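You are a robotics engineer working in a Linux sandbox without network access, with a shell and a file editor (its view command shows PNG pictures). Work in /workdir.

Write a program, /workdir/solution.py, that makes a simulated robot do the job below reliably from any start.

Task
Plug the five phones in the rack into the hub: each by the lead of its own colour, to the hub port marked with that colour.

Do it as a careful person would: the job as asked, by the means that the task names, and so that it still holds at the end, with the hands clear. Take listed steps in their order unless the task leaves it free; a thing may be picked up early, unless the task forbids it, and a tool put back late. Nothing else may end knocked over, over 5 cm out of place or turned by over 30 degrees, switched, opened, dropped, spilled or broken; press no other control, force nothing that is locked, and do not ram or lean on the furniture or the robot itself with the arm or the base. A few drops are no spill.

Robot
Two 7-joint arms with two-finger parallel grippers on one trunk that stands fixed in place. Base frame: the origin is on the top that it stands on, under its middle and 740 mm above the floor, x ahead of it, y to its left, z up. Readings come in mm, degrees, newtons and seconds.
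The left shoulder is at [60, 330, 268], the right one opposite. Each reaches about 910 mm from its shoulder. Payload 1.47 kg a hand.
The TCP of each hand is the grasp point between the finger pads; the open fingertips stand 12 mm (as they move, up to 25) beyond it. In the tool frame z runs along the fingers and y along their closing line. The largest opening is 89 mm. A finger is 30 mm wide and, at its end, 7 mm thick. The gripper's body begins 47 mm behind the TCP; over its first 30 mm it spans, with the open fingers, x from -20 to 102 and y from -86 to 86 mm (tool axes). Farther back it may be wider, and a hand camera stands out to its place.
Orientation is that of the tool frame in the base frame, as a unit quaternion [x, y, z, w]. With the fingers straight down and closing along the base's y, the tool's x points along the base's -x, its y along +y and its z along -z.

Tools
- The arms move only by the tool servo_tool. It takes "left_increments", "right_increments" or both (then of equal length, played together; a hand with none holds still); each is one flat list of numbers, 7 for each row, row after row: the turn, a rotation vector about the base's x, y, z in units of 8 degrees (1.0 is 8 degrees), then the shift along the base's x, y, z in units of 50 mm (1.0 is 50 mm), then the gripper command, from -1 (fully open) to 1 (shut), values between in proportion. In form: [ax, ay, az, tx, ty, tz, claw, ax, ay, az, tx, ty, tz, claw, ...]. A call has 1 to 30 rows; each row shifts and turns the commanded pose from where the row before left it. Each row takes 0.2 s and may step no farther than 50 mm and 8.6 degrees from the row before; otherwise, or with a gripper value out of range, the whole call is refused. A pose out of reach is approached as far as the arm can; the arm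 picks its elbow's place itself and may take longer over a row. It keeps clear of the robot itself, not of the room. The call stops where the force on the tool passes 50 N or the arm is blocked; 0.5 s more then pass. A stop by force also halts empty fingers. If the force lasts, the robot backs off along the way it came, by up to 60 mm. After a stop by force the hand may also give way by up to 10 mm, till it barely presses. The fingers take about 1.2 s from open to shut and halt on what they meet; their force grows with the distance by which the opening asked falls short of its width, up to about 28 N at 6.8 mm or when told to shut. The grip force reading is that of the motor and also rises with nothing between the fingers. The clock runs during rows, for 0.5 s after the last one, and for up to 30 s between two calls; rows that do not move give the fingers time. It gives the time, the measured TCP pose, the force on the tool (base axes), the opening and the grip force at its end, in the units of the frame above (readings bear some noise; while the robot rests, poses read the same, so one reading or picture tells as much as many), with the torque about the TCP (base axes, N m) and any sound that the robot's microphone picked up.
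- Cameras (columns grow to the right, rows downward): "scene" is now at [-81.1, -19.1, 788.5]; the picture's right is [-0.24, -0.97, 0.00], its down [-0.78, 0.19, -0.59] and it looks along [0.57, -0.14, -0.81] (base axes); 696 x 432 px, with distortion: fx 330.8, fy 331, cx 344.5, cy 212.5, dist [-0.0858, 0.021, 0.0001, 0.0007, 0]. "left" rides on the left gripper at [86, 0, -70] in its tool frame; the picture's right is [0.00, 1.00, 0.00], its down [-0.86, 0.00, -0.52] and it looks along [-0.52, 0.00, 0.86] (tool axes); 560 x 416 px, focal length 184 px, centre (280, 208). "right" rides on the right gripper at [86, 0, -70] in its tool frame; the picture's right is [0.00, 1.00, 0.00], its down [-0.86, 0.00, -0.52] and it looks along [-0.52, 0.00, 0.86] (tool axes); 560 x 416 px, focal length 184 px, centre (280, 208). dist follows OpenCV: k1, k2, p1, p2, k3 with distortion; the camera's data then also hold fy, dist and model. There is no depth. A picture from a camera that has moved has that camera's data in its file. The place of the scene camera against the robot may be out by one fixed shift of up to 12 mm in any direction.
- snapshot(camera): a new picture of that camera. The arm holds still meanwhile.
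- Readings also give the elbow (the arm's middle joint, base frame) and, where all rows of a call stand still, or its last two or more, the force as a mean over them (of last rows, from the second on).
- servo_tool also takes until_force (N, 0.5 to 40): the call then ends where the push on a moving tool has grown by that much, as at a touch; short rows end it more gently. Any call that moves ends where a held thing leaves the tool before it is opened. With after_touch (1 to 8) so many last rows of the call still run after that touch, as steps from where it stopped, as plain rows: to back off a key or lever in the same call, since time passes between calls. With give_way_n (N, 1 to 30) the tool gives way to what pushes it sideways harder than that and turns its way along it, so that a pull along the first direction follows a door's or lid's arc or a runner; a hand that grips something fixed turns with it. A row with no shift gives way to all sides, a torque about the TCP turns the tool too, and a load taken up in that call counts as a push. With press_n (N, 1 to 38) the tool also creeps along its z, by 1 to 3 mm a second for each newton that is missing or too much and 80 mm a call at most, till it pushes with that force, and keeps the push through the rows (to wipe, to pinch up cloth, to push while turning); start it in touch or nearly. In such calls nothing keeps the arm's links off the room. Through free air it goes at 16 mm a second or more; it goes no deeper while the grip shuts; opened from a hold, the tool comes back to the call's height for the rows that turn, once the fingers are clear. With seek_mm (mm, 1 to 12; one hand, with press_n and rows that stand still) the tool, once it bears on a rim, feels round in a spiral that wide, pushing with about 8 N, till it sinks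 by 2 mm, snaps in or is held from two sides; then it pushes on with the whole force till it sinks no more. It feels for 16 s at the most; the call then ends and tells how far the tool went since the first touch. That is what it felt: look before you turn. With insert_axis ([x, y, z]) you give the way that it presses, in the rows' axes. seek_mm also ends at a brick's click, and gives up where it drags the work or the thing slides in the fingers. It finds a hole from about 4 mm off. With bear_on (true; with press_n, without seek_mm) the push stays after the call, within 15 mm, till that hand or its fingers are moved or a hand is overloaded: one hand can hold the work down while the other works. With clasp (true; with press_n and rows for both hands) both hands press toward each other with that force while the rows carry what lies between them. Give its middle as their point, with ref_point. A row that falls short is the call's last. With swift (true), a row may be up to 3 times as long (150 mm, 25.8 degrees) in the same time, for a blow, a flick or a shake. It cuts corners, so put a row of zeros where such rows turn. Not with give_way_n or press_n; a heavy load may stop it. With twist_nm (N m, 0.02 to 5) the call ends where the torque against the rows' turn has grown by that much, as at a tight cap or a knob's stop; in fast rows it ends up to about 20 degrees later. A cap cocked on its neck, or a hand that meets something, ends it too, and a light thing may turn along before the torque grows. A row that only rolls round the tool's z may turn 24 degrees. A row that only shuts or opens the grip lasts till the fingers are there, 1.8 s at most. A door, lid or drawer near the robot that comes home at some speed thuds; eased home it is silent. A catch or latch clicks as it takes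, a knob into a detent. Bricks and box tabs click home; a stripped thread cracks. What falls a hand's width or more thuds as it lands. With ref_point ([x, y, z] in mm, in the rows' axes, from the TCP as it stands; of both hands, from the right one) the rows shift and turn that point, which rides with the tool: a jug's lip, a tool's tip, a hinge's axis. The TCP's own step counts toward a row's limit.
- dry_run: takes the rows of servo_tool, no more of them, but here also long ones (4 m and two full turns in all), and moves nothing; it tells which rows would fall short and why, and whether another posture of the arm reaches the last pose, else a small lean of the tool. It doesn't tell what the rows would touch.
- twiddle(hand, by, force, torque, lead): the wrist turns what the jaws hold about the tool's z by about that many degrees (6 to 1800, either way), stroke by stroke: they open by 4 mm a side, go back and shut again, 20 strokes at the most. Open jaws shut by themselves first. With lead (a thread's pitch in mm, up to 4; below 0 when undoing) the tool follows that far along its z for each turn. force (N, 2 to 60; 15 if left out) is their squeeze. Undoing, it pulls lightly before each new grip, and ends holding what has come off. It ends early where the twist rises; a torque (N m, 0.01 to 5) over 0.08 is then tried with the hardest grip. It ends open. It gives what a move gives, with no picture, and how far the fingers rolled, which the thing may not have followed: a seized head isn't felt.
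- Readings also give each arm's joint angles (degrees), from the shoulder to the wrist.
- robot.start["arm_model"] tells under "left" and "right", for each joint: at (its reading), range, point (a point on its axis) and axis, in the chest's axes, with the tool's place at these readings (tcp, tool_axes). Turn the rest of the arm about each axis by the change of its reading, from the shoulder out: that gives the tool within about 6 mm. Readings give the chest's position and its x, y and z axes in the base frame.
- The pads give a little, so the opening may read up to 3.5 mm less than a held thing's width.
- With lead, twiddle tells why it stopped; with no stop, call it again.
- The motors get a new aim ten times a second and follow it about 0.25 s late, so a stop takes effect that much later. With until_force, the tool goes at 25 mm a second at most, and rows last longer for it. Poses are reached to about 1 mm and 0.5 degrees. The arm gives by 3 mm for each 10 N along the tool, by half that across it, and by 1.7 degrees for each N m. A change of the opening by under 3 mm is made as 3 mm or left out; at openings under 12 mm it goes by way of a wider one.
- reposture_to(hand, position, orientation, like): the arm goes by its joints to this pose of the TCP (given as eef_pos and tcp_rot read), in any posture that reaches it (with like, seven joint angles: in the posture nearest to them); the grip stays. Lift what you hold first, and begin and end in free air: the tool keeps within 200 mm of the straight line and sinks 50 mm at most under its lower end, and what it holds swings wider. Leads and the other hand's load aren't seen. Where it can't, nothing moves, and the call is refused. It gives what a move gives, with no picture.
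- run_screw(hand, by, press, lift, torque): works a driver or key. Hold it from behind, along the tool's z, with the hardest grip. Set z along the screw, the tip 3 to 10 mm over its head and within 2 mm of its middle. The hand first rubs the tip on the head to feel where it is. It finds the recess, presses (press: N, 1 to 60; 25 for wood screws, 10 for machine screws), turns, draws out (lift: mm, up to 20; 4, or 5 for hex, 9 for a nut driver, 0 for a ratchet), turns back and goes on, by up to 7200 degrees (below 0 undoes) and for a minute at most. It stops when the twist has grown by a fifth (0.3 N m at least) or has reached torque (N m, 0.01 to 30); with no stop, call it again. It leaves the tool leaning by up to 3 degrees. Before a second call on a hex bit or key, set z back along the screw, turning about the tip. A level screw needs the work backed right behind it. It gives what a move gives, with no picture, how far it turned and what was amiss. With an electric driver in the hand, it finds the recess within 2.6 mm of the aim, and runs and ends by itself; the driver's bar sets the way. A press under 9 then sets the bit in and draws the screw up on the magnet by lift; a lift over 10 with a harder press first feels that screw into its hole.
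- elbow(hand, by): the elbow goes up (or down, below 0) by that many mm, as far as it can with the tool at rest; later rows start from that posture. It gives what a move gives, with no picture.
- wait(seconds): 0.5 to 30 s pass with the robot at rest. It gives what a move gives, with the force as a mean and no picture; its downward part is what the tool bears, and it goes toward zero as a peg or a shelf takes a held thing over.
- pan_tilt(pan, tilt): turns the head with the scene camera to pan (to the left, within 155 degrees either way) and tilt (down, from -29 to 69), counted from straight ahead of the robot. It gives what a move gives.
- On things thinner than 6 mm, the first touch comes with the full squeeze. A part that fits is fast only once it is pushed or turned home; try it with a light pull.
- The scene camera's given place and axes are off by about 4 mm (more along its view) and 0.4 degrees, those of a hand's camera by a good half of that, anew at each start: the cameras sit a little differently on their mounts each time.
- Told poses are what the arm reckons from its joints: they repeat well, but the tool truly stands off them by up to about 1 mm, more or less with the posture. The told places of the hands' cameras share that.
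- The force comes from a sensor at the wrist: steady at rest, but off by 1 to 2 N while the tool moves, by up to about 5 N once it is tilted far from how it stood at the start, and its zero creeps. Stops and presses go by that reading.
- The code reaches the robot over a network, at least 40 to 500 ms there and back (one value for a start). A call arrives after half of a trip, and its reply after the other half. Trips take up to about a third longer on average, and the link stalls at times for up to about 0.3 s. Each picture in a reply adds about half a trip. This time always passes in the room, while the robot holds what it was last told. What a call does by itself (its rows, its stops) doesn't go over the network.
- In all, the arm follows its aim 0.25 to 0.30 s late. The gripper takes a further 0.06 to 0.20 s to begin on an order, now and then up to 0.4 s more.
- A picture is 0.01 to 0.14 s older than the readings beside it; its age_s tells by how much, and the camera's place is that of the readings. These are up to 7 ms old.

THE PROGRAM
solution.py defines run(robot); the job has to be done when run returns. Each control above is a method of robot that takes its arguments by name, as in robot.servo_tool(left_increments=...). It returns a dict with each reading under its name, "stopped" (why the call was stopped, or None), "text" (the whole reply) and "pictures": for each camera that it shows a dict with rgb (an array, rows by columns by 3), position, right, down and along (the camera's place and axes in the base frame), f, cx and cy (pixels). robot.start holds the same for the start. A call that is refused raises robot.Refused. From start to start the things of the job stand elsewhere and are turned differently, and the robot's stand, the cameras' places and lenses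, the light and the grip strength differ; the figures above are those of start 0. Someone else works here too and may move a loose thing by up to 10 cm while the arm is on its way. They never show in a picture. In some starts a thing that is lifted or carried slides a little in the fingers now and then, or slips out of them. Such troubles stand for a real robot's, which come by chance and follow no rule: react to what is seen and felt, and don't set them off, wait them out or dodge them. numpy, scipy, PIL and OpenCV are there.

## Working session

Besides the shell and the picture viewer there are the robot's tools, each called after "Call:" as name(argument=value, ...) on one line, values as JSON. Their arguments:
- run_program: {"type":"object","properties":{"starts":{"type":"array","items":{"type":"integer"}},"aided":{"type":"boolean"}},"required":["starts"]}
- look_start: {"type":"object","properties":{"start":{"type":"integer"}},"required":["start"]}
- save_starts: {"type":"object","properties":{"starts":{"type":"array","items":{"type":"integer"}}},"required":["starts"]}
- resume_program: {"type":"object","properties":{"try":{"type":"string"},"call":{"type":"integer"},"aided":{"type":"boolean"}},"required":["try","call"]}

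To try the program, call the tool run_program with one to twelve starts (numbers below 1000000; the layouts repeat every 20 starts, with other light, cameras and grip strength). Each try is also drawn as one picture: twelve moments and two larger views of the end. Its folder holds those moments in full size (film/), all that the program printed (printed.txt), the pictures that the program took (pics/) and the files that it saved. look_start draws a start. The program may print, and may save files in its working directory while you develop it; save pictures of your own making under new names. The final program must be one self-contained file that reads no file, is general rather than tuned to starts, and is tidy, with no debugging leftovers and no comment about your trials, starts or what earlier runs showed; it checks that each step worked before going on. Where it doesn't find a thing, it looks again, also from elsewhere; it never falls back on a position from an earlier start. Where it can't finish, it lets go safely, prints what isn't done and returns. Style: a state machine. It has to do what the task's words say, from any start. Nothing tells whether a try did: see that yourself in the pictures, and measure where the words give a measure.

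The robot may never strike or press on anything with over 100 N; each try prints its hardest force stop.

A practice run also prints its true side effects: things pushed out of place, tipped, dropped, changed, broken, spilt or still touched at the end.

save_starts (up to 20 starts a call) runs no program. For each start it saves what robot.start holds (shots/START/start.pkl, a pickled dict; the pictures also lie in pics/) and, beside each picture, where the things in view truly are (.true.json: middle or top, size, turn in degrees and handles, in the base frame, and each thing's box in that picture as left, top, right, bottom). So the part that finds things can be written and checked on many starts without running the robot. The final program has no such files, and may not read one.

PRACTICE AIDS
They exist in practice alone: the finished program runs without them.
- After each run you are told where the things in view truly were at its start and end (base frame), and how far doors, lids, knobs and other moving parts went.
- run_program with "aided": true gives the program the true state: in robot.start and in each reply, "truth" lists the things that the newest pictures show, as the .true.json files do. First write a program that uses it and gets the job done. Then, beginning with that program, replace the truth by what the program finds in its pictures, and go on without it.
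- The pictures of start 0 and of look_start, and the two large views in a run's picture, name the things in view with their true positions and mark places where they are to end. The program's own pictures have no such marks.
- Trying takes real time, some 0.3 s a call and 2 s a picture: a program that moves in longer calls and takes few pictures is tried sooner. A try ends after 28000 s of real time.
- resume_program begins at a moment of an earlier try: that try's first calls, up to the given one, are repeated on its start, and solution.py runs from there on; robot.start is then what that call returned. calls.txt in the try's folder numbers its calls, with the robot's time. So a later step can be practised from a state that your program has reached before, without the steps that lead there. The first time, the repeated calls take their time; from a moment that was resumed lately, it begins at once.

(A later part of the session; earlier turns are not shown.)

```bash
cd /workdir; ls; ls runs | tail -20; cat dev/src/70_task.py
```

```text
dev
pics
runs
shots
solution.py
start0
tmp
025_start27
025_start28
025_start31
025_start32
025_start33
025_start34
025_start36
025_start38
026_start40
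026_start41
026_start42
026_start43
026_start44
026_start45
026_start46
026_start47
026_start48
026_start49
026_start50
026_start51
# ------------------------------------------------------------- state machine

LOOP_ROOM, TAUT_LENGTH, GRIP_MARGIN = 195.0, 225.0, 4.0
HANGING_HEIGHT, SPARE_LANE = 385.0, -135.0
SIDE_APPROACH = ((14, -45, 35), (14, -45, -15), (14, 0, -15), (14, 0, 0))
MOST_SETBACKS = 7


class State(Enum):
    SURVEY = auto()
    CHOOSE = auto()
    FIND = auto()
    INSPECT = auto()
    GRIP = auto()
    CARRY = auto()
    AIM = auto()
    PUSH = auto()
    PUSH_ON = auto()
    RELEASE = auto()
    PUT_DOWN = auto()
    RECOVER = auto()
    REVIEW = auto()
    DONE = auto()


@dataclass(eq=False)
class Job:
    """One plug to be seated. side: 1 if its lead loops out to the left, -1 to the right."""
    colour: str
    kind: Kind
    side: float
    near: np.ndarray
    partner: "Job" = None
    seated: bool = False
    setbacks: int = 0

    @property
    def tethered(self):
        return self.partner.seated

    @property
    def loose_kinds(self):
        return [self.kind] if self.tethered else [FLAT_PLUG, SMALL_PLUG]

    def __str__(self):
        return f"the {self.colour} lead to {'the hub' if self.kind is FLAT_PLUG else 'its phone'}"


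@dataclass
class Hold:
    """The plug in the fingers: its pose in hand axes, the opening, and how unsure its height is."""
    pose: Pose
    opening: float
    doubt: float
    fit_to_plug_in: bool


class Task:
    def __init__(self, robot):
        self.robot = robot
        self.left, self.right = Arm(robot, "left"), Arm(robot, "right")
        self.arm = self.left
        self.rack = self.job = None
        self.jobs, self.lead_places = [], []
        self.plug = self.other_end = self.hold = self.insertion = None
        self.surveys = self.reviews = 0

    def run(self):
        state = State.SURVEY
        while state is not State.DONE:
            try:
                state = getattr(self, state.name.lower())()
            except (Setback, self.robot.Refused) as trouble:
                print(f"Setback in {state.name}: {trouble}")
                state = State.CHOOSE if state is State.RECOVER else State.RECOVER
        self.finish()

    # places

    def home_of(self, job):
        """The pose of the job's plug when it is seated."""
        middle = self.rack.socket(job.colour, job.kind) + (job.kind.length / 2, 0, 0)
        return self.rack.pose.carrying(Pose(middle, np.eye(3)))

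    def root_of(self, job):
        """The spot on the table under the cable's root when the job's plug is seated."""
        return self.home_of(job).to_world((job.kind.length / 2, 0, 0)) * FLAT

    def hand_target(self):
        """The TCP, yaw and pitch with which the held plug's tip is level at its socket's mouth."""
        mouth = self.rack.pose.carrying(Pose(self.rack.socket(self.job.colour, self.job.kind), np.eye(3)))
        hand = mouth.carrying(Pose(self.hold.pose.to_world(self.job.kind.nose), self.hold.pose.rot).inverse())
        return hand.pos, hand.yaw, hand.pitch

    def landing(self, job):
        """Where, and along which heading, the job's plug lies best while the lead's other plug is seated.

        That is clear of the finished loops, off the mat, and no farther out than the leads lay.
        """
        root = self.root_of(job.partner)
        places = np.array(self.lead_places or [root + (1000, 1000, 0)])
        outline = cv2.convexHull(places[:, :2].astype(np.float32))

        def cost(yaw):
            spot = root + TAUT_LENGTH * heading(yaw)
            on_mat = cv2.pointPolygonTest(outline, (float(spot[0]), float(spot[1])), True) + 75
            past_edge = spot[0] - places[:, 0].max() - 35
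            room = self.rack.pose.to_local(spot)[0] - LOOP_ROOM - 25 * (job.setbacks % 3)
            return abs(room) + 3 * max(on_mat, 0) + 4 * max(past_edge, 0) + 4 * max(-room - 15, 0) * (job.setbacks == 0)

        yaw = min(self.rack.pose.yaw + job.side * np.arange(20, 80, 2), key=cost)
        return root + TAUT_LENGTH * heading(yaw), yaw

    # looking

    def use(self, arm):
        if arm is not self.arm:
            self.arm.park()
            self.arm = arm
        return arm

    def overlook(self, spot, height):
        """A picture of the table around a spot, by the nearer hand."""
        arm = self.use(self.left if spot[1] > 120 else self.right)
        arm.fly(spot * FLAT + (0.4 * (height - 280), 0.0, height), 0.0)
        arm.unwind()
        return arm.look()

    def sweep(self, near):
        """Spots that cover the table, beginning with the given one."""
        spots = [np.array([x, y, 0.0]) for x in (280.0, 560.0) for y in (-420.0, -140.0, 140.0, 420.0)]
        return [near] + sorted(spots, key=lambda spot: np.linalg.norm(spot - near))

    def masked(self, picture, colour):
        return picture.gripper() | self.rack.coloured_parts(picture, colour)

    def update_rack(self, picture, hidden=None):
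        """Fits the rack anew to a picture, wherever it has got to; tells whether that worked."""
        pose = fit_rack([picture], self.rack, hidden=hidden)
        if pose is None and (rough := spot_rack([picture])) is not None:
            pose = fit_rack([picture], Rack(rough, self.rack.ports, self.rack.phones), hidden=hidden)
        if pose is not None:
            self.rack.pose = pose
        return pose is not None

    def calibrate(self, arm, rough):
        """Views the hub's marks from four poses, which fixes both the rack and the hand's camera."""
        pictures = []
        for turn, height, back in ((0, 260, 20), (-100, 190, 20), (0, 160, -60), (75, 170, 20)):
            yaw = rough.yaw + turn * arm.side
            arm.fly(rough.to_world((MARK_MIDDLE, 0, height)) - back * heading(yaw), yaw)
            pictures.append(arm.look())
            if len(pictures) == 1 and (rough := spot_rack(pictures)) is None:
                raise Setback("the rack is not where it was seen")
        rack = read_rack(pictures, rough)
        pose = rack and fit_rack(pictures, rack, calibrate=True)
        if pose is None:
            raise Setback("the hub's marks were not made out")
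        arm.lens = pictures[0].hand.relative(pictures[0].camera)
        return Rack(pose, rack.ports, rack.phones)

    def lead_ends(self, picture, colour, middle):
        """The places of both plugs of a lead that lies stretched out, or nothing."""
        plugs = spot_plugs([picture], colour, [SMALL_PLUG], [self.masked(picture, colour)], middle)
        places = [fits[0].pose.pos for fits in plugs if self.rack.distance(fits[0].pose.pos) > 20]
        return next((pair for pair in combinations(places, 2) if 240 < np.linalg.norm(pair[0] - pair[1]) < 310), ())

    def list_jobs(self):
        """Maps the leads and orders the work from the rack's middle outward, so that loose ends land clear."""
        middle, picture = self.rack.point(80, -RACK_HALF_WIDTH - 130), Picture(self.robot.start["pictures"]["scene"])
        for height in (360.0, 330.0):
            glimpsed = [place for colour in HUES for place in self.lead_ends(picture, colour, middle)]
            middle = np.mean(glimpsed, axis=0) if glimpsed else middle
            picture = self.overlook(middle, height)
            ends = {colour: self.lead_ends(picture, colour, middle) for colour in HUES}
            if all(ends.values()):
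                break
        for colour, b in sorted(self.rack.phones.items(), key=lambda item: (item[1] < 0, abs(item[1]))):
            self.lead_places += ends[colour]
            offset = b - self.rack.ports[colour]
            side = 1.0 if (offset if abs(offset) > 30 else b) > 0 else -1.0
            flat = Job(colour, FLAT_PLUG, side, np.mean(ends[colour] or [middle], axis=0))
            flat.partner = Job(colour, SMALL_PLUG, side, flat.near, flat)
            self.jobs += [flat, flat.partner]

    def plugs_around(self, spot):
        """The loose plugs of the job's lead in two views of a spot, the likeliest to be the job's own first."""
        job = self.job
        pictures = [self.overlook(spot, 230.0 if job.tethered else 330.0)]
        self.arm.fly(self.arm.pos + (0.0, -70.0 * self.arm.side, -20.0), 0.0)
        pictures.append(self.arm.look())
        if job.tethered:
            self.update_rack(pictures[1])
        hidden = [self.masked(picture, job.colour) for picture in pictures]
        plugs = spot_plugs(pictures, job.colour, job.loose_kinds, hidden, spot, np.arange(5.0, 115.0, 8.0))
        if job.tethered:
            plugs = [fits for fits in plugs if np.linalg.norm(fits[0].pose.pos - self.home_of(job.partner).pos) > 50]
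        plugs.sort(key=lambda fits: fits[0].misfit + 0.1 * (self.rack.distance(fits[0].pose.pos) == 0))
        plugs = plugs[:len(job.loose_kinds)]
        plugs.sort(key=lambda fits: sum(fit.misfit * (1 if fit.kind is job.kind else -1) for fit in fits))
        return [fits[0] for fits in plugs]

    def arm_for(self, plug):
        """The arm that reaches the plug and, if it can, the socket too."""
        job = self.job
        socket = self.home_of(job).to_world((35, 0, FINGERTIP))
        arms = [self.left, self.right] if job.tethered and job.side > 0 else [self.right, self.left]
        return max(arms, key=lambda arm: (arm.reaches(plug.pose.to_world((8, 0, 20))), arm.reaches(socket)))

    def measure(self, plug):
        """Fits a plug to three close views; the hand ends just above the grip."""
        job, arm = self.job, self.use(self.arm_for(plug))
        if job.tethered:
            usual = self.rack.pose.yaw - 100 * job.side
            yaw = usual + wrap(plug.pose.yaw - usual)
        else:
            yaw = arm.easiest_yaw(plug.pose.pos, plug.pose.yaw)
        pictures, hidden = [], []
        for view, offset in enumerate(((-45, 50, 85), (-45, -50, 85), (6, 0, 45))):
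            if view == 2:
                yaw += wrap(plug.pose.yaw - yaw)
            goal = arm.within_reach(plug.pose.pos + turned(yaw) @ offset)
            if self.rack.distance(goal) < 25:
                goal[2] = max(goal[2], CLEAR_HEIGHT if self.rack.pose.to_local(goal)[0] < 100 else 115.0)
            if view == 0:
                arm.fly(goal, yaw)
            else:
                arm.go((goal * FLAT + max(goal[2], arm.pos[2]) * UP, yaw), step=25)
                arm.lower((goal, yaw))
            pictures.append(arm.look())
            hidden.append(self.masked(pictures[-1], job.colour))
            spread = (10, 10, 10, 30, 30, 30) if view else (10, 10, 3, 30, 10, 10)
            plug = min((fit_plug(pictures, job.colour, kind, plug.pose, spread, hidden) for kind in job.loose_kinds),
                       key=lambda fit: fit.misfit)
            if plug.misfit > 0.25:
                raise Setback(f"the {job.colour} plug is not where it was seen")
        return plug

    def shows_seated(self, job, picture):
        home = self.home_of(job)
        hidden = [picture.gripper() | self.rack.coloured_parts(picture, job.colour, 0)]
        seen = fit_plug([picture], job.colour, job.kind, home, (5, 2, 0, 0, 0, 0), hidden)
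        return seen.misfit < 0.3 and np.abs(home.to_local(seen.pose.pos)).max() < 4.0

    def confirm_seat(self, job):
        """Looks at the job's socket from above, and from either side if the plug does not show in it."""
        for aside in (0.0, 50.0, -50.0):
            self.arm.fly(self.home_of(job).to_world((-62, aside, 0)) * FLAT + CLEAR_HEIGHT * UP, self.rack.pose.yaw)
            picture = self.arm.look()
            if aside:
                self.update_rack(picture)
            if self.shows_seated(job, picture):
                return True
        job.seated, job.near = False, self.home_of(job).to_world((60, 0, 0))
        return False

    # handling

    def check_hold(self):
        if self.arm.opening < self.hold.opening - 2.5:
            raise Setback("the plug slipped in the fingers")

    def lift_lead(self, **guard):
        """Peels the whole lead off the table until it hangs from the hand."""
        arm, yaw, start = self.arm, self.arm.yaw, self.arm.pos * FLAT
        run = self.other_end.pose.pos * FLAT - start if self.other_end else 150 * heading(yaw)
        straight = bearing(start - arm.shoulder)
        easier = straight + np.clip(yaw - straight, -135, 135)
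        arm.swing((start + 0.1 * run + max(110, arm.pos[2]) * UP, easier), (start + 0.4 * run + 220 * UP, easier),
                  (start + 0.6 * run + HANGING_HEIGHT * UP, easier, 15), step=25, **guard)
        self.check_hold()

    def lay_lead(self, end, yaw, last):
        """Sets the hanging plug down far out along a heading, then draws the lead back to lie behind the hand."""
        arm, out = self.arm, heading(yaw)
        arm.swing((end + 130 * out + HANGING_HEIGHT * UP, yaw, 20), step=30)
        arm.swing((end + 165 * out + 320 * UP, yaw, 30), step=15)
        arm.pause(1.5)
        self.check_hold()
        arm.swing((end + 165 * out + 262 * UP, yaw, 30), (end + 115 * out + 235 * UP, yaw, 20),
                  (end + 55 * out + 195 * UP, (2 * yaw + last[1]) / 3, 8), last, step=15, turn=5)

    def let_go(self):
        """Opens the hand, after setting down what it holds, and lifts it clear."""
        arm, holding = self.arm, self.hold and self.arm.opening > 1.5
        self.hold = None
        if holding:
            arm.shift(min(-3 - arm.lowest(), 0) * UP, step=4, until_force=4)
        arm.grip(PICK_OPENING)
        arm.rise(CLEAR_HEIGHT)

    # states

    def survey(self):
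        """Finds the rack, calibrates both hand cameras on its marks and lists the jobs."""
        self.surveys += 1
        first = [Picture(data) for data in self.robot.start["pictures"].values()]
        rough = spot_rack(first) if self.surveys == 1 else None
        spots = iter(self.sweep(np.array([380.0, 0.0, 0.0])))
        while rough is None:
            if (spot := next(spots, None)) is None:
                raise Setback("the rack is not in sight")
            rough = spot_rack([self.overlook(spot, 320.0)])
        for arm in (self.left, self.right):
            self.rack = self.calibrate(self.use(arm), rough)
            rough = self.rack.pose
        self.list_jobs()
        return State.CHOOSE

    def choose(self):
        if not self.jobs:
            return State.SURVEY if self.surveys < 4 else State.DONE
        self.job = next((job for job in self.jobs if not job.seated and job.setbacks < MOST_SETBACKS
                         and (job.kind is FLAT_PLUG or job.tethered)), None)
        return State.FIND if self.job else State.REVIEW

    def find(self):
        """Looks over the table for the job's plug, or else for its lead's other end."""
        for spot in self.sweep(self.job.near):
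            plugs = self.plugs_around(spot)
            if 0 < len(plugs) < len(self.job.loose_kinds):
                plugs = max(plugs, self.plugs_around(plugs[0].pose.to_world((120, 0, 0))), key=len)
            if plugs:
                self.plug, self.other_end = (*plugs, None)[:2]
                self.job.near = np.mean([plug.pose.pos for plug in plugs], axis=0)
                return State.INSPECT
        raise Setback(f"the {self.job.colour} lead is not in sight")

    def inspect(self):
        """Measures the plug to be gripped. A lead that keeps giving trouble is taken by its other end."""
        if self.other_end and self.job.setbacks % 3 == 2:
            self.plug, self.other_end = self.measure(self.other_end), self.plug
            return State.GRIP
        self.plug = self.measure(self.plug)
        if self.other_end and self.plug.kind is not self.job.kind:
            self.plug, self.other_end = self.measure(self.other_end), self.plug
        return State.GRIP

    def grip(self):
        """Leans the hand as the plug leans, feels down to what it lies on and shuts the fingers on its body."""
        job, arm, plug, kind = self.job, self.arm, self.plug.pose, self.plug.kind
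        yaw, pitch, roll = angles_of(plug.rot)
        yaw = arm.yaw + wrap(yaw - arm.yaw)
        roll = np.sign(roll) * np.clip(abs(roll) - 7, 0, 20) * (abs(roll) < 40)
        attitude = (yaw, np.clip(pitch - 2, 0, 22), roll)
        if not arm.reaches(plug.pos + 40 * UP, *attitude):
            attitude = (yaw, 0.0, 0.0)
        axes = turned(*attitude)
        above = plug.pos + axes @ (FINGER_HALF_WIDTH + GRIP_MARGIN - kind.length / 2, 0, FINGERTIP + 11)
        arm.go((above * FLAT + arm.pos[2] * UP, *attitude), step=10)
        arm.lower((above, *attitude))
        arm.settle(above, 0.7)
        arm.shift(-20 * axes[:, 2], step=2.5, until_force=3)
        floor = arm.lowest() if arm.stopped else -np.inf
        arm.shift(0.5 * UP)
        arm.grip(0)
        if arm.opening < 4.5:
            raise Setback("the fingers missed the plug")
        pose = Pose(arm.hand.to_local(plug.pos) * (1, 0, 1), turned(0, pitch - arm.hand.pitch))
        error = floor + kind.resting_tip_height(pitch, roll) - plug.to_world(kind.nose)[2]
        resting = abs(error) < 2.5
        pose.pos[2] += error if resting else 0.0
        square = abs(arm.opening - kind.width) < 1.3 and abs(pose.pitch) < 15 and pose.pos[2] > 1 - FINGERTIP
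        self.hold = Hold(pose, arm.opening, 0.9 if resting else 1.5, square and kind is job.kind)
        out, *aside = self.home_of(job).to_local(plug.pos)
        if out < kind.tip and np.linalg.norm(aside) < 4:
            return State.PUSH_ON
        arm.go((arm.pos + 20 * UP, yaw), step=10)
        self.check_hold()
        target, *attitude = self.hand_target()
        if self.hold.fit_to_plug_in and arm.reaches(target + 8 * self.rack.pose.rot[:, 0], *attitude):
            return State.CARRY
        job.setbacks += 1
        return State.PUT_DOWN

    def carry(self):
        """Brings the plug before its socket. A phone is come at from low beside it, which brushes cables away."""
        job, arm, axes = self.job, self.arm, self.rack.pose.rot
        target, yaw, pitch = self.hand_target()
        if job.tethered:
            way_in = SIDE_APPROACH if job.kind is SMALL_PLUG else [(25, 0, 55)]
            arm.swing((arm.pos * FLAT + max(target[2] + 25, arm.pos[2]) * UP, arm.yaw),
                      (target + axes @ (55, 40 * job.side, 35), yaw),
                      *[(target + axes @ offset, yaw, pitch) for offset in way_in], step=12, turn=6)
        else:
            job.partner.near, direction = self.landing(job.partner)
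            self.lift_lead()
            self.lay_lead(target * FLAT + axes @ (12, 0, 0), direction, (target + axes @ (25, 0, 55), yaw))
        self.check_hold()
        return State.AIM

    def aim(self):
        """Measures the socket once more from right in front of it."""
        job, arm, rack = self.job, self.arm, self.rack
        if job.kind is FLAT_PLUG:
            picture = arm.look()
            plug = picture.outline(arm.hand.carrying(self.hold.pose).to_world(box((-25, -9, -6), (40, 9, 6))), 2)
            if not self.update_rack(picture, plug):
                raise Setback("the hub is not in sight")
        target, *attitude = self.hand_target()
        arm.swing((target + 20 * rack.pose.rot[:, 0], *attitude), step=10, turn=5)
        self.check_hold()
        aside, doubt = (0.0, 0.7) if job.kind is FLAT_PLUG else measure_socket(arm.look(), rack, job.colour)
        self.insertion = Insertion(arm, job.kind, rack.pose.rot, target + aside * rack.pose.rot[:, 1],
                                   attitude, (doubt, self.hold.doubt))
        return State.PUSH

    def push(self):
        if not self.insertion.search():
            self.arm.shift(12 * self.rack.pose.rot[:, 0], step=6)
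            raise Setback("the socket was not found by touch")
        return State.RELEASE

    def push_on(self):
        """Pushes home a plug that was found standing in its socket."""
        target, *attitude = self.hand_target()
        Insertion(self.arm, self.job.kind, self.rack.pose.rot, target, attitude, (1.0, 1.0)).press(18.0)
        self.job.setbacks += 1
        return State.RELEASE

    def release(self):
        """Lets go, lifts the hand clear and looks whether the plug stayed in."""
        job, arm = self.job, self.arm
        job.seated, self.hold = True, None
        arm.grip(job.kind.width + 12)
        arm.travel((arm.pos + 40 * UP, arm.yaw, arm.hand.pitch), step=20)
        arm.claw = claw_for(PICK_OPENING)
        if not self.confirm_seat(job):
            raise Setback("the plug did not stay in")
        return State.CHOOSE

    def put_down(self):
        """Lays the held plug on free table with its cable drawn straight, so that it falls flat for a fresh grip."""
        job, arm, rack = self.job, self.arm, self.rack
        self.hold.fit_to_plug_in = False
        if job.tethered:
            job.near, _ = self.landing(job)
            yaw, ahead = rack.pose.yaw - 172 * job.side, self.root_of(job.partner) + TAUT_LENGTH * rack.pose.rot[:, 0]
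            arm.swing((arm.pos * FLAT + max(arm.pos[2], 110) * UP, arm.yaw), (ahead + 110 * UP, yaw),
                      (job.near + 95 * UP, yaw), step=12, turn=6)
        else:
            end = rack.point(SPARE_LANE, 120 * arm.side - rack.pose.pos[1])
            yaw = rack.pose.yaw - 90 * arm.side
            self.lift_lead(until_force=4)
            job.near = end + 140 * heading(yaw)
            self.lay_lead(end + 15 * heading(yaw), yaw, (end + 90 * UP, yaw))
        self.let_go()
        return State.CHOOSE

    def recover(self):
        """Frees the hand after a setback, so that the job can begin afresh."""
        self.arm.pause(0.5)
        if self.job:
            self.job.setbacks += 1
        if self.hold:
            self.job.near = self.arm.pos * FLAT
        if self.hold and self.hold.fit_to_plug_in and self.arm.opening > 4.5:
            self.arm.shift(10 * self.arm.hand.rot[:, 0], step=6)
            return State.PUT_DOWN
        self.let_go()
        return State.CHOOSE

    def review(self):
        """Looks at every plug once more; any that is not seated is done again."""
        self.reviews += 1
        for b in (-130.0, 0.0, 130.0) if self.reviews < 4 else ():
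            arm = self.use(self.left if b >= 0 else self.right)
            arm.fly(self.rack.point(40, b, 190), self.rack.pose.yaw)
            picture = arm.look()
            self.update_rack(picture)
            for job in self.jobs:
                in_view = abs(self.rack.socket(job.colour, job.kind)[1] - b) < 65
                if job.seated and in_view and not self.shows_seated(job, picture) and not self.confirm_seat(job):
                    job.setbacks += 1
                    return State.CHOOSE
        return State.DONE

    def finish(self):
        with suppress(Setback, self.robot.Refused):
            self.arm.park()
        undone = [str(job) for job in self.jobs if not job.seated] if self.jobs else ["any lead, as the rack was not found"]
        print("Not plugged in: " + "; ".join(undone) if undone else "All five phones are plugged into the hub.")


def run(robot):
    Task(robot).run()
```

```bash
cd /workdir; cat dev/src/10_geometry.py dev/src/20_picture.py dev/src/30_rack.py
```

```text
"""Plugs the five phones in the rack into the hub, each by the lead of its colour.

Each lead is done in two jobs: its flat plug goes into the hub, then its small
plug goes into the phone. A state machine takes every job through finding,
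gripping, carrying, aiming, pushing home and checking. Units: mm, degrees, N.

Rack axes: a points out of the sockets, b to the left along the rack, z up; the
origin is on the table under the hub's middle. Plug axes: x runs from the tip to
the cable, z is up; the origin is the middle of the plastic body.
"""
from contextlib import suppress
from dataclasses import dataclass
from enum import Enum, auto
from itertools import combinations

import cv2
import numpy as np
from scipy.optimize import least_squares, linear_sum_assignment
from scipy.spatial.transform import Rotation

UP = np.array([0.0, 0.0, 1.0])
FLAT = np.array([1.0, 1.0, 0.0])
HUES = {"red": 0.0, "yellow": 48.0, "green": 127.0, "blue": 220.0, "purple": 273.0}

PORT_SLOTS = (-104.0, -52.0, 0.0, 52.0, 104.0)
PHONE_SLOTS = (-176.0, -88.0, 0.0, 88.0, 176.0)
HUB_FRONT, HUB_TOP, PORT_HEIGHT = 35.0, 104.0, 88.0
PHONE_FRONT, PHONE_TOP, SOCKET_HEIGHT = 116.0, 56.0, 49.0
MARK_MIDDLE, MARK_HALF, STRIPE_HEIGHT, STRIPE_HALF = 22.4, (11.0, 17.5), 101.0, 2.0
RACK_BACK, RACK_FRONT, RACK_HALF_WIDTH = -45.0, 135.0, 246.0


@dataclass(frozen=True)
class Kind:
    """One of a lead's two plugs: the size of its body, and the length and thickness of its tip."""
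    name: str
    length: float
    width: float
    height: float
    tip: float
    tip_height: float

    @property
    def outline(self):
        """Half the size of the sharp box that looks like the rounded body."""
        return np.array([self.length, self.width - 0.7, self.height - 1.9]) / 2

    @property
    def nose(self):
        return np.array([-self.length / 2 - self.tip, 0.0, 0.0])

    def resting_tip_height(self, pitch, roll):
        """How high the middle of the tip is when the plug rests on its front edge."""
        pitch, roll = np.abs(np.sin(np.radians([pitch, roll])))
        return max(self.height / 2 + self.width / 2 * roll - self.tip * pitch, self.tip_height / 2)


FLAT_PLUG = Kind("flat", 23.0, 16.0, 8.4, 10.0, 4.5)
SMALL_PLUG = Kind("small", 21.0, 12.4, 7.6, 7.0, 2.6)


def wrap(angle):
    return (angle + 180.0) % 360.0 - 180.0


def turned(yaw, pitch=0.0, roll=0.0):
    """Rotation matrix; a positive pitch raises the x axis."""
    return Rotation.from_euler("ZYX", [yaw, -pitch, roll], degrees=True).as_matrix()


def angles_of(rotation):
    yaw, pitch, roll = Rotation.from_matrix(rotation).as_euler("ZYX", degrees=True)
    return np.array([yaw, -pitch, roll])


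def heading(yaw):
    return np.array([np.cos(np.radians(yaw)), np.sin(np.radians(yaw)), 0.0])


def bearing(vector):
    return float(np.degrees(np.arctan2(vector[1], vector[0])))


def rectangle(middle, half_u, half_v):
    middle, half_u, half_v = (np.asarray(v, float) for v in (middle, half_u, half_v))
    return np.array([middle - half_u - half_v, middle + half_u - half_v,
                     middle + half_u + half_v, middle - half_u + half_v])


def box(low, high):
    return np.array([[x, y, z] for x in (low[0], high[0]) for y in (low[1], high[1]) for z in (low[2], high[2])], float)


@dataclass
class Pose:
    pos: np.ndarray
    rot: np.ndarray

    def to_world(self, local):
        return np.asarray(local, float) @ self.rot.T + self.pos

    def to_local(self, world):
        return (np.asarray(world, float) - self.pos) @ self.rot

    def carrying(self, inner):
        return Pose(self.to_world(inner.pos), self.rot @ inner.rot)

    def relative(self, other):
        return Pose(self.to_local(other.pos), self.rot.T @ other.rot)

    def inverse(self):
        return Pose(-self.pos @ self.rot, self.rot.T)

    @property
    def yaw(self):
        return bearing(self.rot[:, 0])

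    @property
    def pitch(self):
        return float(np.degrees(np.arcsin(np.clip(self.rot[2, 0], -1, 1))))


# ------------------------------------------------------------------ pictures

def told_camera(data):
    axes = np.column_stack([data["right"], data["down"], data["along"]])
    return Pose(np.array(data["position"], float), Rotation.from_matrix(axes).as_matrix())


class Picture:
    """A white-balanced picture with its camera's pose and, if a hand carries it, that hand's."""

    def __init__(self, data, camera=None, hand=None, opening=0.0):
        self.data, self.hand, self.opening = data, hand, opening
        self.camera = camera or told_camera(data)
        rgb = np.asarray(data["rgb"], np.float32)
        light = rgb.mean(2)
        plain = (np.ptp(rgb, axis=2) < 0.3 * light) & (rgb.max(2) < 250)
        bright = plain & (light >= np.percentile(light[plain], 55))
        self.rgb = rgb * (200.0 / np.median(rgb[bright], axis=0)).astype(np.float32)
        red, green, blue = self.rgb.transpose(2, 0, 1)
        self.chroma = np.dstack([red - (green + blue) / 2, (green - blue) * np.float32(np.sqrt(0.75))])
        self.shape = light.shape
        self._tints, self._shares = {}, {}

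    def project(self, points):
        """Pixel places (column, row) of points in the base frame."""
        local = self.camera.to_local(points)
        depth = np.maximum(local[..., 2], 1e-3)
        x, y = np.clip(local[..., 0] / depth, -9, 9), np.clip(local[..., 1] / depth, -9, 9)
        if "dist" in self.data:
            k1, k2, p1, p2, k3 = self.data["dist"]
            r2 = x * x + y * y
            gain = 1 + r2 * (k1 + r2 * (k2 + r2 * k3))
            x, y = (x * gain + 2 * p1 * x * y + p2 * (r2 + 2 * x * x),
                    y * gain + 2 * p2 * x * y + p1 * (r2 + 2 * y * y))
        focal = self.data["f"]
        return np.stack([self.data["cx"] - 0.5 + focal * x,
                         self.data["cy"] - 0.5 + self.data.get("fy", focal) * y], -1)

    def tint(self, colour):
        """How much of the colour each pixel holds; greys and other colours give nothing."""
        if colour not in self._tints:
            hue = heading(HUES[colour]).astype(np.float32)
            along = self.chroma @ hue[:2]
            across = np.abs(self.chroma @ np.array([-hue[1], hue[0]]))
            self._tints[colour] = np.maximum(along - 3.0 * np.maximum(across - 0.25 * along - 3.0, 0), 0)
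        return self._tints[colour]

    def share(self, colour):
        """The colour's cover of each pixel, from 0 to 1, evened out over light and shade."""
        if colour not in self._shares:
            tint = cv2.GaussianBlur(self.tint(colour), (0, 0), 0.6)
            level = cv2.GaussianBlur(cv2.dilate(tint, np.ones((5, 5))), (0, 0), 1.0)
            floor = 45.0 if colour == "yellow" else 24.0
            self._shares[colour] = np.clip(2.0 * tint / np.maximum(level, floor) - 0.6, 0, 1)
        return self._shares[colour]

    def sample(self, image, points):
        """The image's values where these points (rows by columns by 3) appear."""
        pixels = self.project(points).astype(np.float32)
        return cv2.remap(image, pixels[..., 0], pixels[..., 1], cv2.INTER_LINEAR)

    def outline(self, points, grow=0):
        """A mask of the points' convex outline."""
        mask = np.zeros(self.shape, np.uint8)
        hull = cv2.convexHull(np.round(self.project(points)).astype(np.int32))
        cv2.fillConvexPoly(mask, hull, 1)
        if grow:
            cv2.polylines(mask, [hull], True, 1, 2 * grow + 1)
        return mask.astype(bool)

    def gripper(self, grow=2):
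        """A mask of the hand that carries the camera, for openings up to 40 mm."""
        mask = np.zeros(self.shape, bool)
        if self.hand is not None:
            half = self.opening / 2
            finger = [(half, -25), (half + 7, -25), (half, 15), (half + 15, 12)]
            lever = [(half + 2, 12), (half + 16, 12), (half + 2, 50), (62, 50)]
            parts = [[(x, side * y, z) for x in (-15, 15) for y, z in part] for part in (finger, lever) for side in (-1, 1)]
            for part in parts + [box((-20, -50, 50), (35, 50, 80))]:
                mask |= self.outline(self.hand.to_world(part), grow)
        return mask


def ground_grid(low, high, step, height):
    """Level points between two corners; rows run along x, columns along y."""
    x, y = np.meshgrid(np.arange(low[0], high[0], step), np.arange(low[1], high[1], step), indexing="ij")
    return np.dstack([x, y, np.full_like(x, height, dtype=float)])


class Patch:
    """Some pixels of one picture and their tint, to be explained by the faces of a model."""

    def __init__(self, picture, image, region, faintest):
        rows, columns = np.nonzero(region)
        self.picture, self.pixels = picture, np.column_stack([columns, rows]).astype(float)
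        self.values = image[region].astype(float)
        self.level = np.percentile(self.values, 85) if len(self.values) >= 30 else 0.0
        self.shows = self.level > faintest

    def cover(self, quad, blur=1.15):
        """How much of each pixel a convex four-cornered face covers in a soft picture."""
        sides = quad[[1, 2, 3, 0]] - quad
        sense = np.sign(sides[0, 0] * sides[1, 1] - sides[0, 1] * sides[1, 0])
        inward = sense * sides[:, ::-1] * (-1, 1) / (np.hypot(sides[:, :1], sides[:, 1:]) + 1e-9)
        inside = np.tanh((self.pixels @ inward.T - (quad * inward).sum(1)) / blur) / 2
        return np.maximum(inside[:, 0] + inside[:, 2], 0) * np.maximum(inside[:, 1] + inside[:, 3], 0)

    def errors(self, layers):
        """What is left when the faces' layers are mixed to match the tint, in alike strengths."""
        layers = np.column_stack(layers)
        total = layers.sum(1)
        level = max(total @ self.values / (total @ total + 1e-6), 0.5 * self.level)
        pull = 1.5 * np.eye(layers.shape[1])
        strengths = np.linalg.solve(layers.T @ layers + pull, layers.T @ self.values + pull.diagonal() * level)
        return (layers @ np.maximum(strengths, 0.35 * level) - self.values) / self.level


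def solve(misfits, start, spread):
    """The change that explains the patches best. spread: each part's likely size, 0 to keep it fixed."""
    spread = np.asarray(spread, float)
    free, change = spread > 0, np.array(start, float)

    def errors(trial):
        change[free] = trial
        pixels = np.concatenate(misfits(change))
        softened = pixels * np.sqrt(2 / (1 + np.hypot(1, pixels / 0.15)))
        return np.concatenate([softened, 0.25 * trial / spread[free]])

    change[free] = least_squares(errors, change[free], x_scale=np.sqrt(spread[free]), max_nfev=20, ftol=1e-4, xtol=1e-4).x
    return change


def root_mean_square(values):
    return float(np.sqrt(np.mean(np.square(values))))


# ---------------------------------------------------------------------- rack

@dataclass
class Rack:
    """Where the rack stands, and the b of each colour's hub port and phone."""
    pose: Pose
    ports: dict
    phones: dict

    def point(self, a, b, z=0.0):
        return self.pose.to_world((a, b, z))

    def socket(self, colour, kind):
        """The mouth of the socket that takes this plug, in rack axes."""
        if kind is FLAT_PLUG:
            return np.array([HUB_FRONT, self.ports[colour], PORT_HEIGHT])
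        return np.array([PHONE_FRONT, self.phones[colour], SOCKET_HEIGHT])

    def distance(self, point):
        """How far a point lies outside the rack's footprint."""
        a, b, _ = self.pose.to_local(point)
        return float(np.hypot(max(RACK_BACK - a, a - RACK_FRONT, 0), max(abs(b) - RACK_HALF_WIDTH, 0)))

    def coloured_parts(self, picture, colour, grow=3):
        """A mask of the rim of the phone's case and of the hub's mark that share a lead's colour."""
        phone, port = self.phones[colour], self.ports[colour]
        parts = [box((20, phone - 39, 41), (PHONE_FRONT, phone - 32, PHONE_TOP)),
                 box((20, phone + 32, 41), (PHONE_FRONT, phone + 39, PHONE_TOP)),
                 box((PHONE_FRONT - 12, phone - 39, 41), (PHONE_FRONT + 1, phone + 39, PHONE_TOP)),
                 box((8, port - 19, 95), (HUB_FRONT, port + 19, HUB_TOP))]
        return np.any([picture.outline(self.pose.to_world(part), grow) for part in parts], axis=0)


def spot_rack(pictures):
    """The rack's rough pose from the row of five coloured marks, or None."""
    step, best, found = 4.0, 2.6, None
    grid = ground_grid((-320, -560), (320, 560), step, HUB_TOP)
    for picture in pictures:
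        for yaw in range(-42, 43, 3):
            points = Pose(np.array([400.0, 0.0, 0.0]), turned(yaw)).to_world(grid)
            marks = []
            for colour in HUES:
                view = picture.sample(picture.share(colour), points)
                around = (cv2.boxFilter(view, -1, (15, 11), normalize=False)
                          - cv2.boxFilter(view, -1, (11, 9), normalize=False)) / 66
                marks.append(cv2.blur(view, (9, 5)) - 1.5 * around)
            slots = np.array([np.roll(marks, -round(b / step), axis=2) for b in PORT_SLOTS])
            score = np.minimum(slots.max(0).sum(0), slots.max(1).sum(0))
            peak = np.unravel_index(score.argmax(), score.shape)
            if score[peak] > best:
                best, found = score[peak], Pose((points[peak] - MARK_MIDDLE * heading(yaw)) * FLAT, turned(yaw))
    return found


def read_colours(pictures, pose, slots, low, high, height):
    """Gives each colour the slot whose patch, between two corners, shows it best."""
    seen = np.zeros((len(HUES), len(slots)))
    for picture in pictures:
        for row, colour in enumerate(HUES):
            share = picture.share(colour)
            for column, b in enumerate(slots):
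                patch = pose.to_world(ground_grid(low, high, 1.5, height) + (0, b, 0))
                seen[row, column] = max(seen[row, column], picture.sample(share, patch).mean())
    rows, columns = linear_sum_assignment(-seen)
    if seen[rows, columns].min() < 0.2:
        return None
    return {colour: slots[column] for colour, column in zip(HUES, columns)}


def read_rack(pictures, pose):
    ports = read_colours(pictures, pose, PORT_SLOTS, (14, -12), (29, 13), HUB_TOP)
    phones = read_colours(pictures, pose, PHONE_SLOTS, (PHONE_FRONT - 9, -25), (PHONE_FRONT + 1, 26), PHONE_TOP)
    return Rack(pose, ports, phones) if ports and phones else None


class MarkPatch(Patch):
    """One of the hub's marks, with the stripe below it on the hub's front."""

    def __init__(self, picture, colour, pose, b, margin, hidden):
        self.top = rectangle((MARK_MIDDLE, b, HUB_TOP), (MARK_HALF[0], 0, 0), (0, MARK_HALF[1], 0))
        self.stripe = rectangle((HUB_FRONT, b, STRIPE_HEIGHT), (0, 0, STRIPE_HALF), (0, MARK_HALF[1], 0))
        super().__init__(picture, picture.share(colour), picture.outline(pose.to_world(self.top), margin) & ~hidden, 0.5)

    def misfit(self, pose):
        layers = [self.cover(self.picture.project(pose.to_world(self.top)))]
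        if pose.to_local(self.picture.camera.pos)[0] > HUB_FRONT + 5:
            layers.append(self.cover(self.picture.project(pose.to_world(self.stripe))))
        return self.errors(layers)


def fit_rack(pictures, rack, calibrate=False, hidden=None):
    """Fits the marks to one camera's pictures and gives the rack's pose, or None.

    To calibrate, the camera's place on its hand is fitted too and put right in the pictures.
    """
    free = 9 if calibrate else 3
    spread = np.array([30, 30, 10, 2, 2, 2, 0.3, 0.3, 0.3])[:free]
    cameras, change = [picture.camera for picture in pictures], np.zeros(free)

    def pose_at(change):
        return Pose(rack.pose.pos + (change[0], change[1], 0), turned(rack.pose.yaw + change[2]))

    def misfits(change):
        if calibrate:
            correction = Pose(change[3:6], Rotation.from_rotvec(change[6:], degrees=True).as_matrix())
            for picture, camera in zip(pictures, cameras):
                picture.camera = camera.carrying(correction)
        pose = pose_at(change)
        return [patch.misfit(pose) for patch in patches]

    for margin in (8, 3):
        patches = []
        for picture in pictures:
            mask = picture.gripper(6 if calibrate else 2) | (False if hidden is None else hidden)
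            patches += [MarkPatch(picture, colour, pose_at(change), b, margin, mask) for colour, b in rack.ports.items()]
        patches = [patch for patch in patches if patch.shows]
        if len(patches) < 2:
            return None
        change = solve(misfits, change, spread)
        matched = sum(root_mean_square(misfit) < 0.2 for misfit in misfits(change))
    return pose_at(change) if matched >= max(2, 0.5 * len(patches)) else None


def measure_socket(picture, rack, colour):
    """How far along b the phone's socket shows from its place in the rack, and how unsure that is."""
    step, mouth = 0.25, rack.socket(colour, SMALL_PLUG)
    z, b = np.mgrid[-7:7 + step:step, -14:14 + step:step]
    points = rack.pose.to_world(mouth + np.dstack([np.zeros_like(b), b, z]))
    face = picture.sample(picture.tint(colour), points)
    z, b = np.mgrid[-4.5:4.5 + step:step, -8:8 + step:step]
    hole = (1 - np.tanh((np.abs(b) - 5.5) / 0.8)) * (1 - np.tanh((np.abs(z) - 2.9) / 1.1))
    match = cv2.matchTemplate(face, -hole.astype(np.float32), cv2.TM_CCOEFF_NORMED)
    if match.max() < 0.45:
        return 0.0, 2.0
    aside = (match.max(0).argmax() - (match.shape[1] - 1) / 2) * step
    return (aside, 0.7) if match.max() > 0.75 else (0.85 * aside, 1.1)
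```

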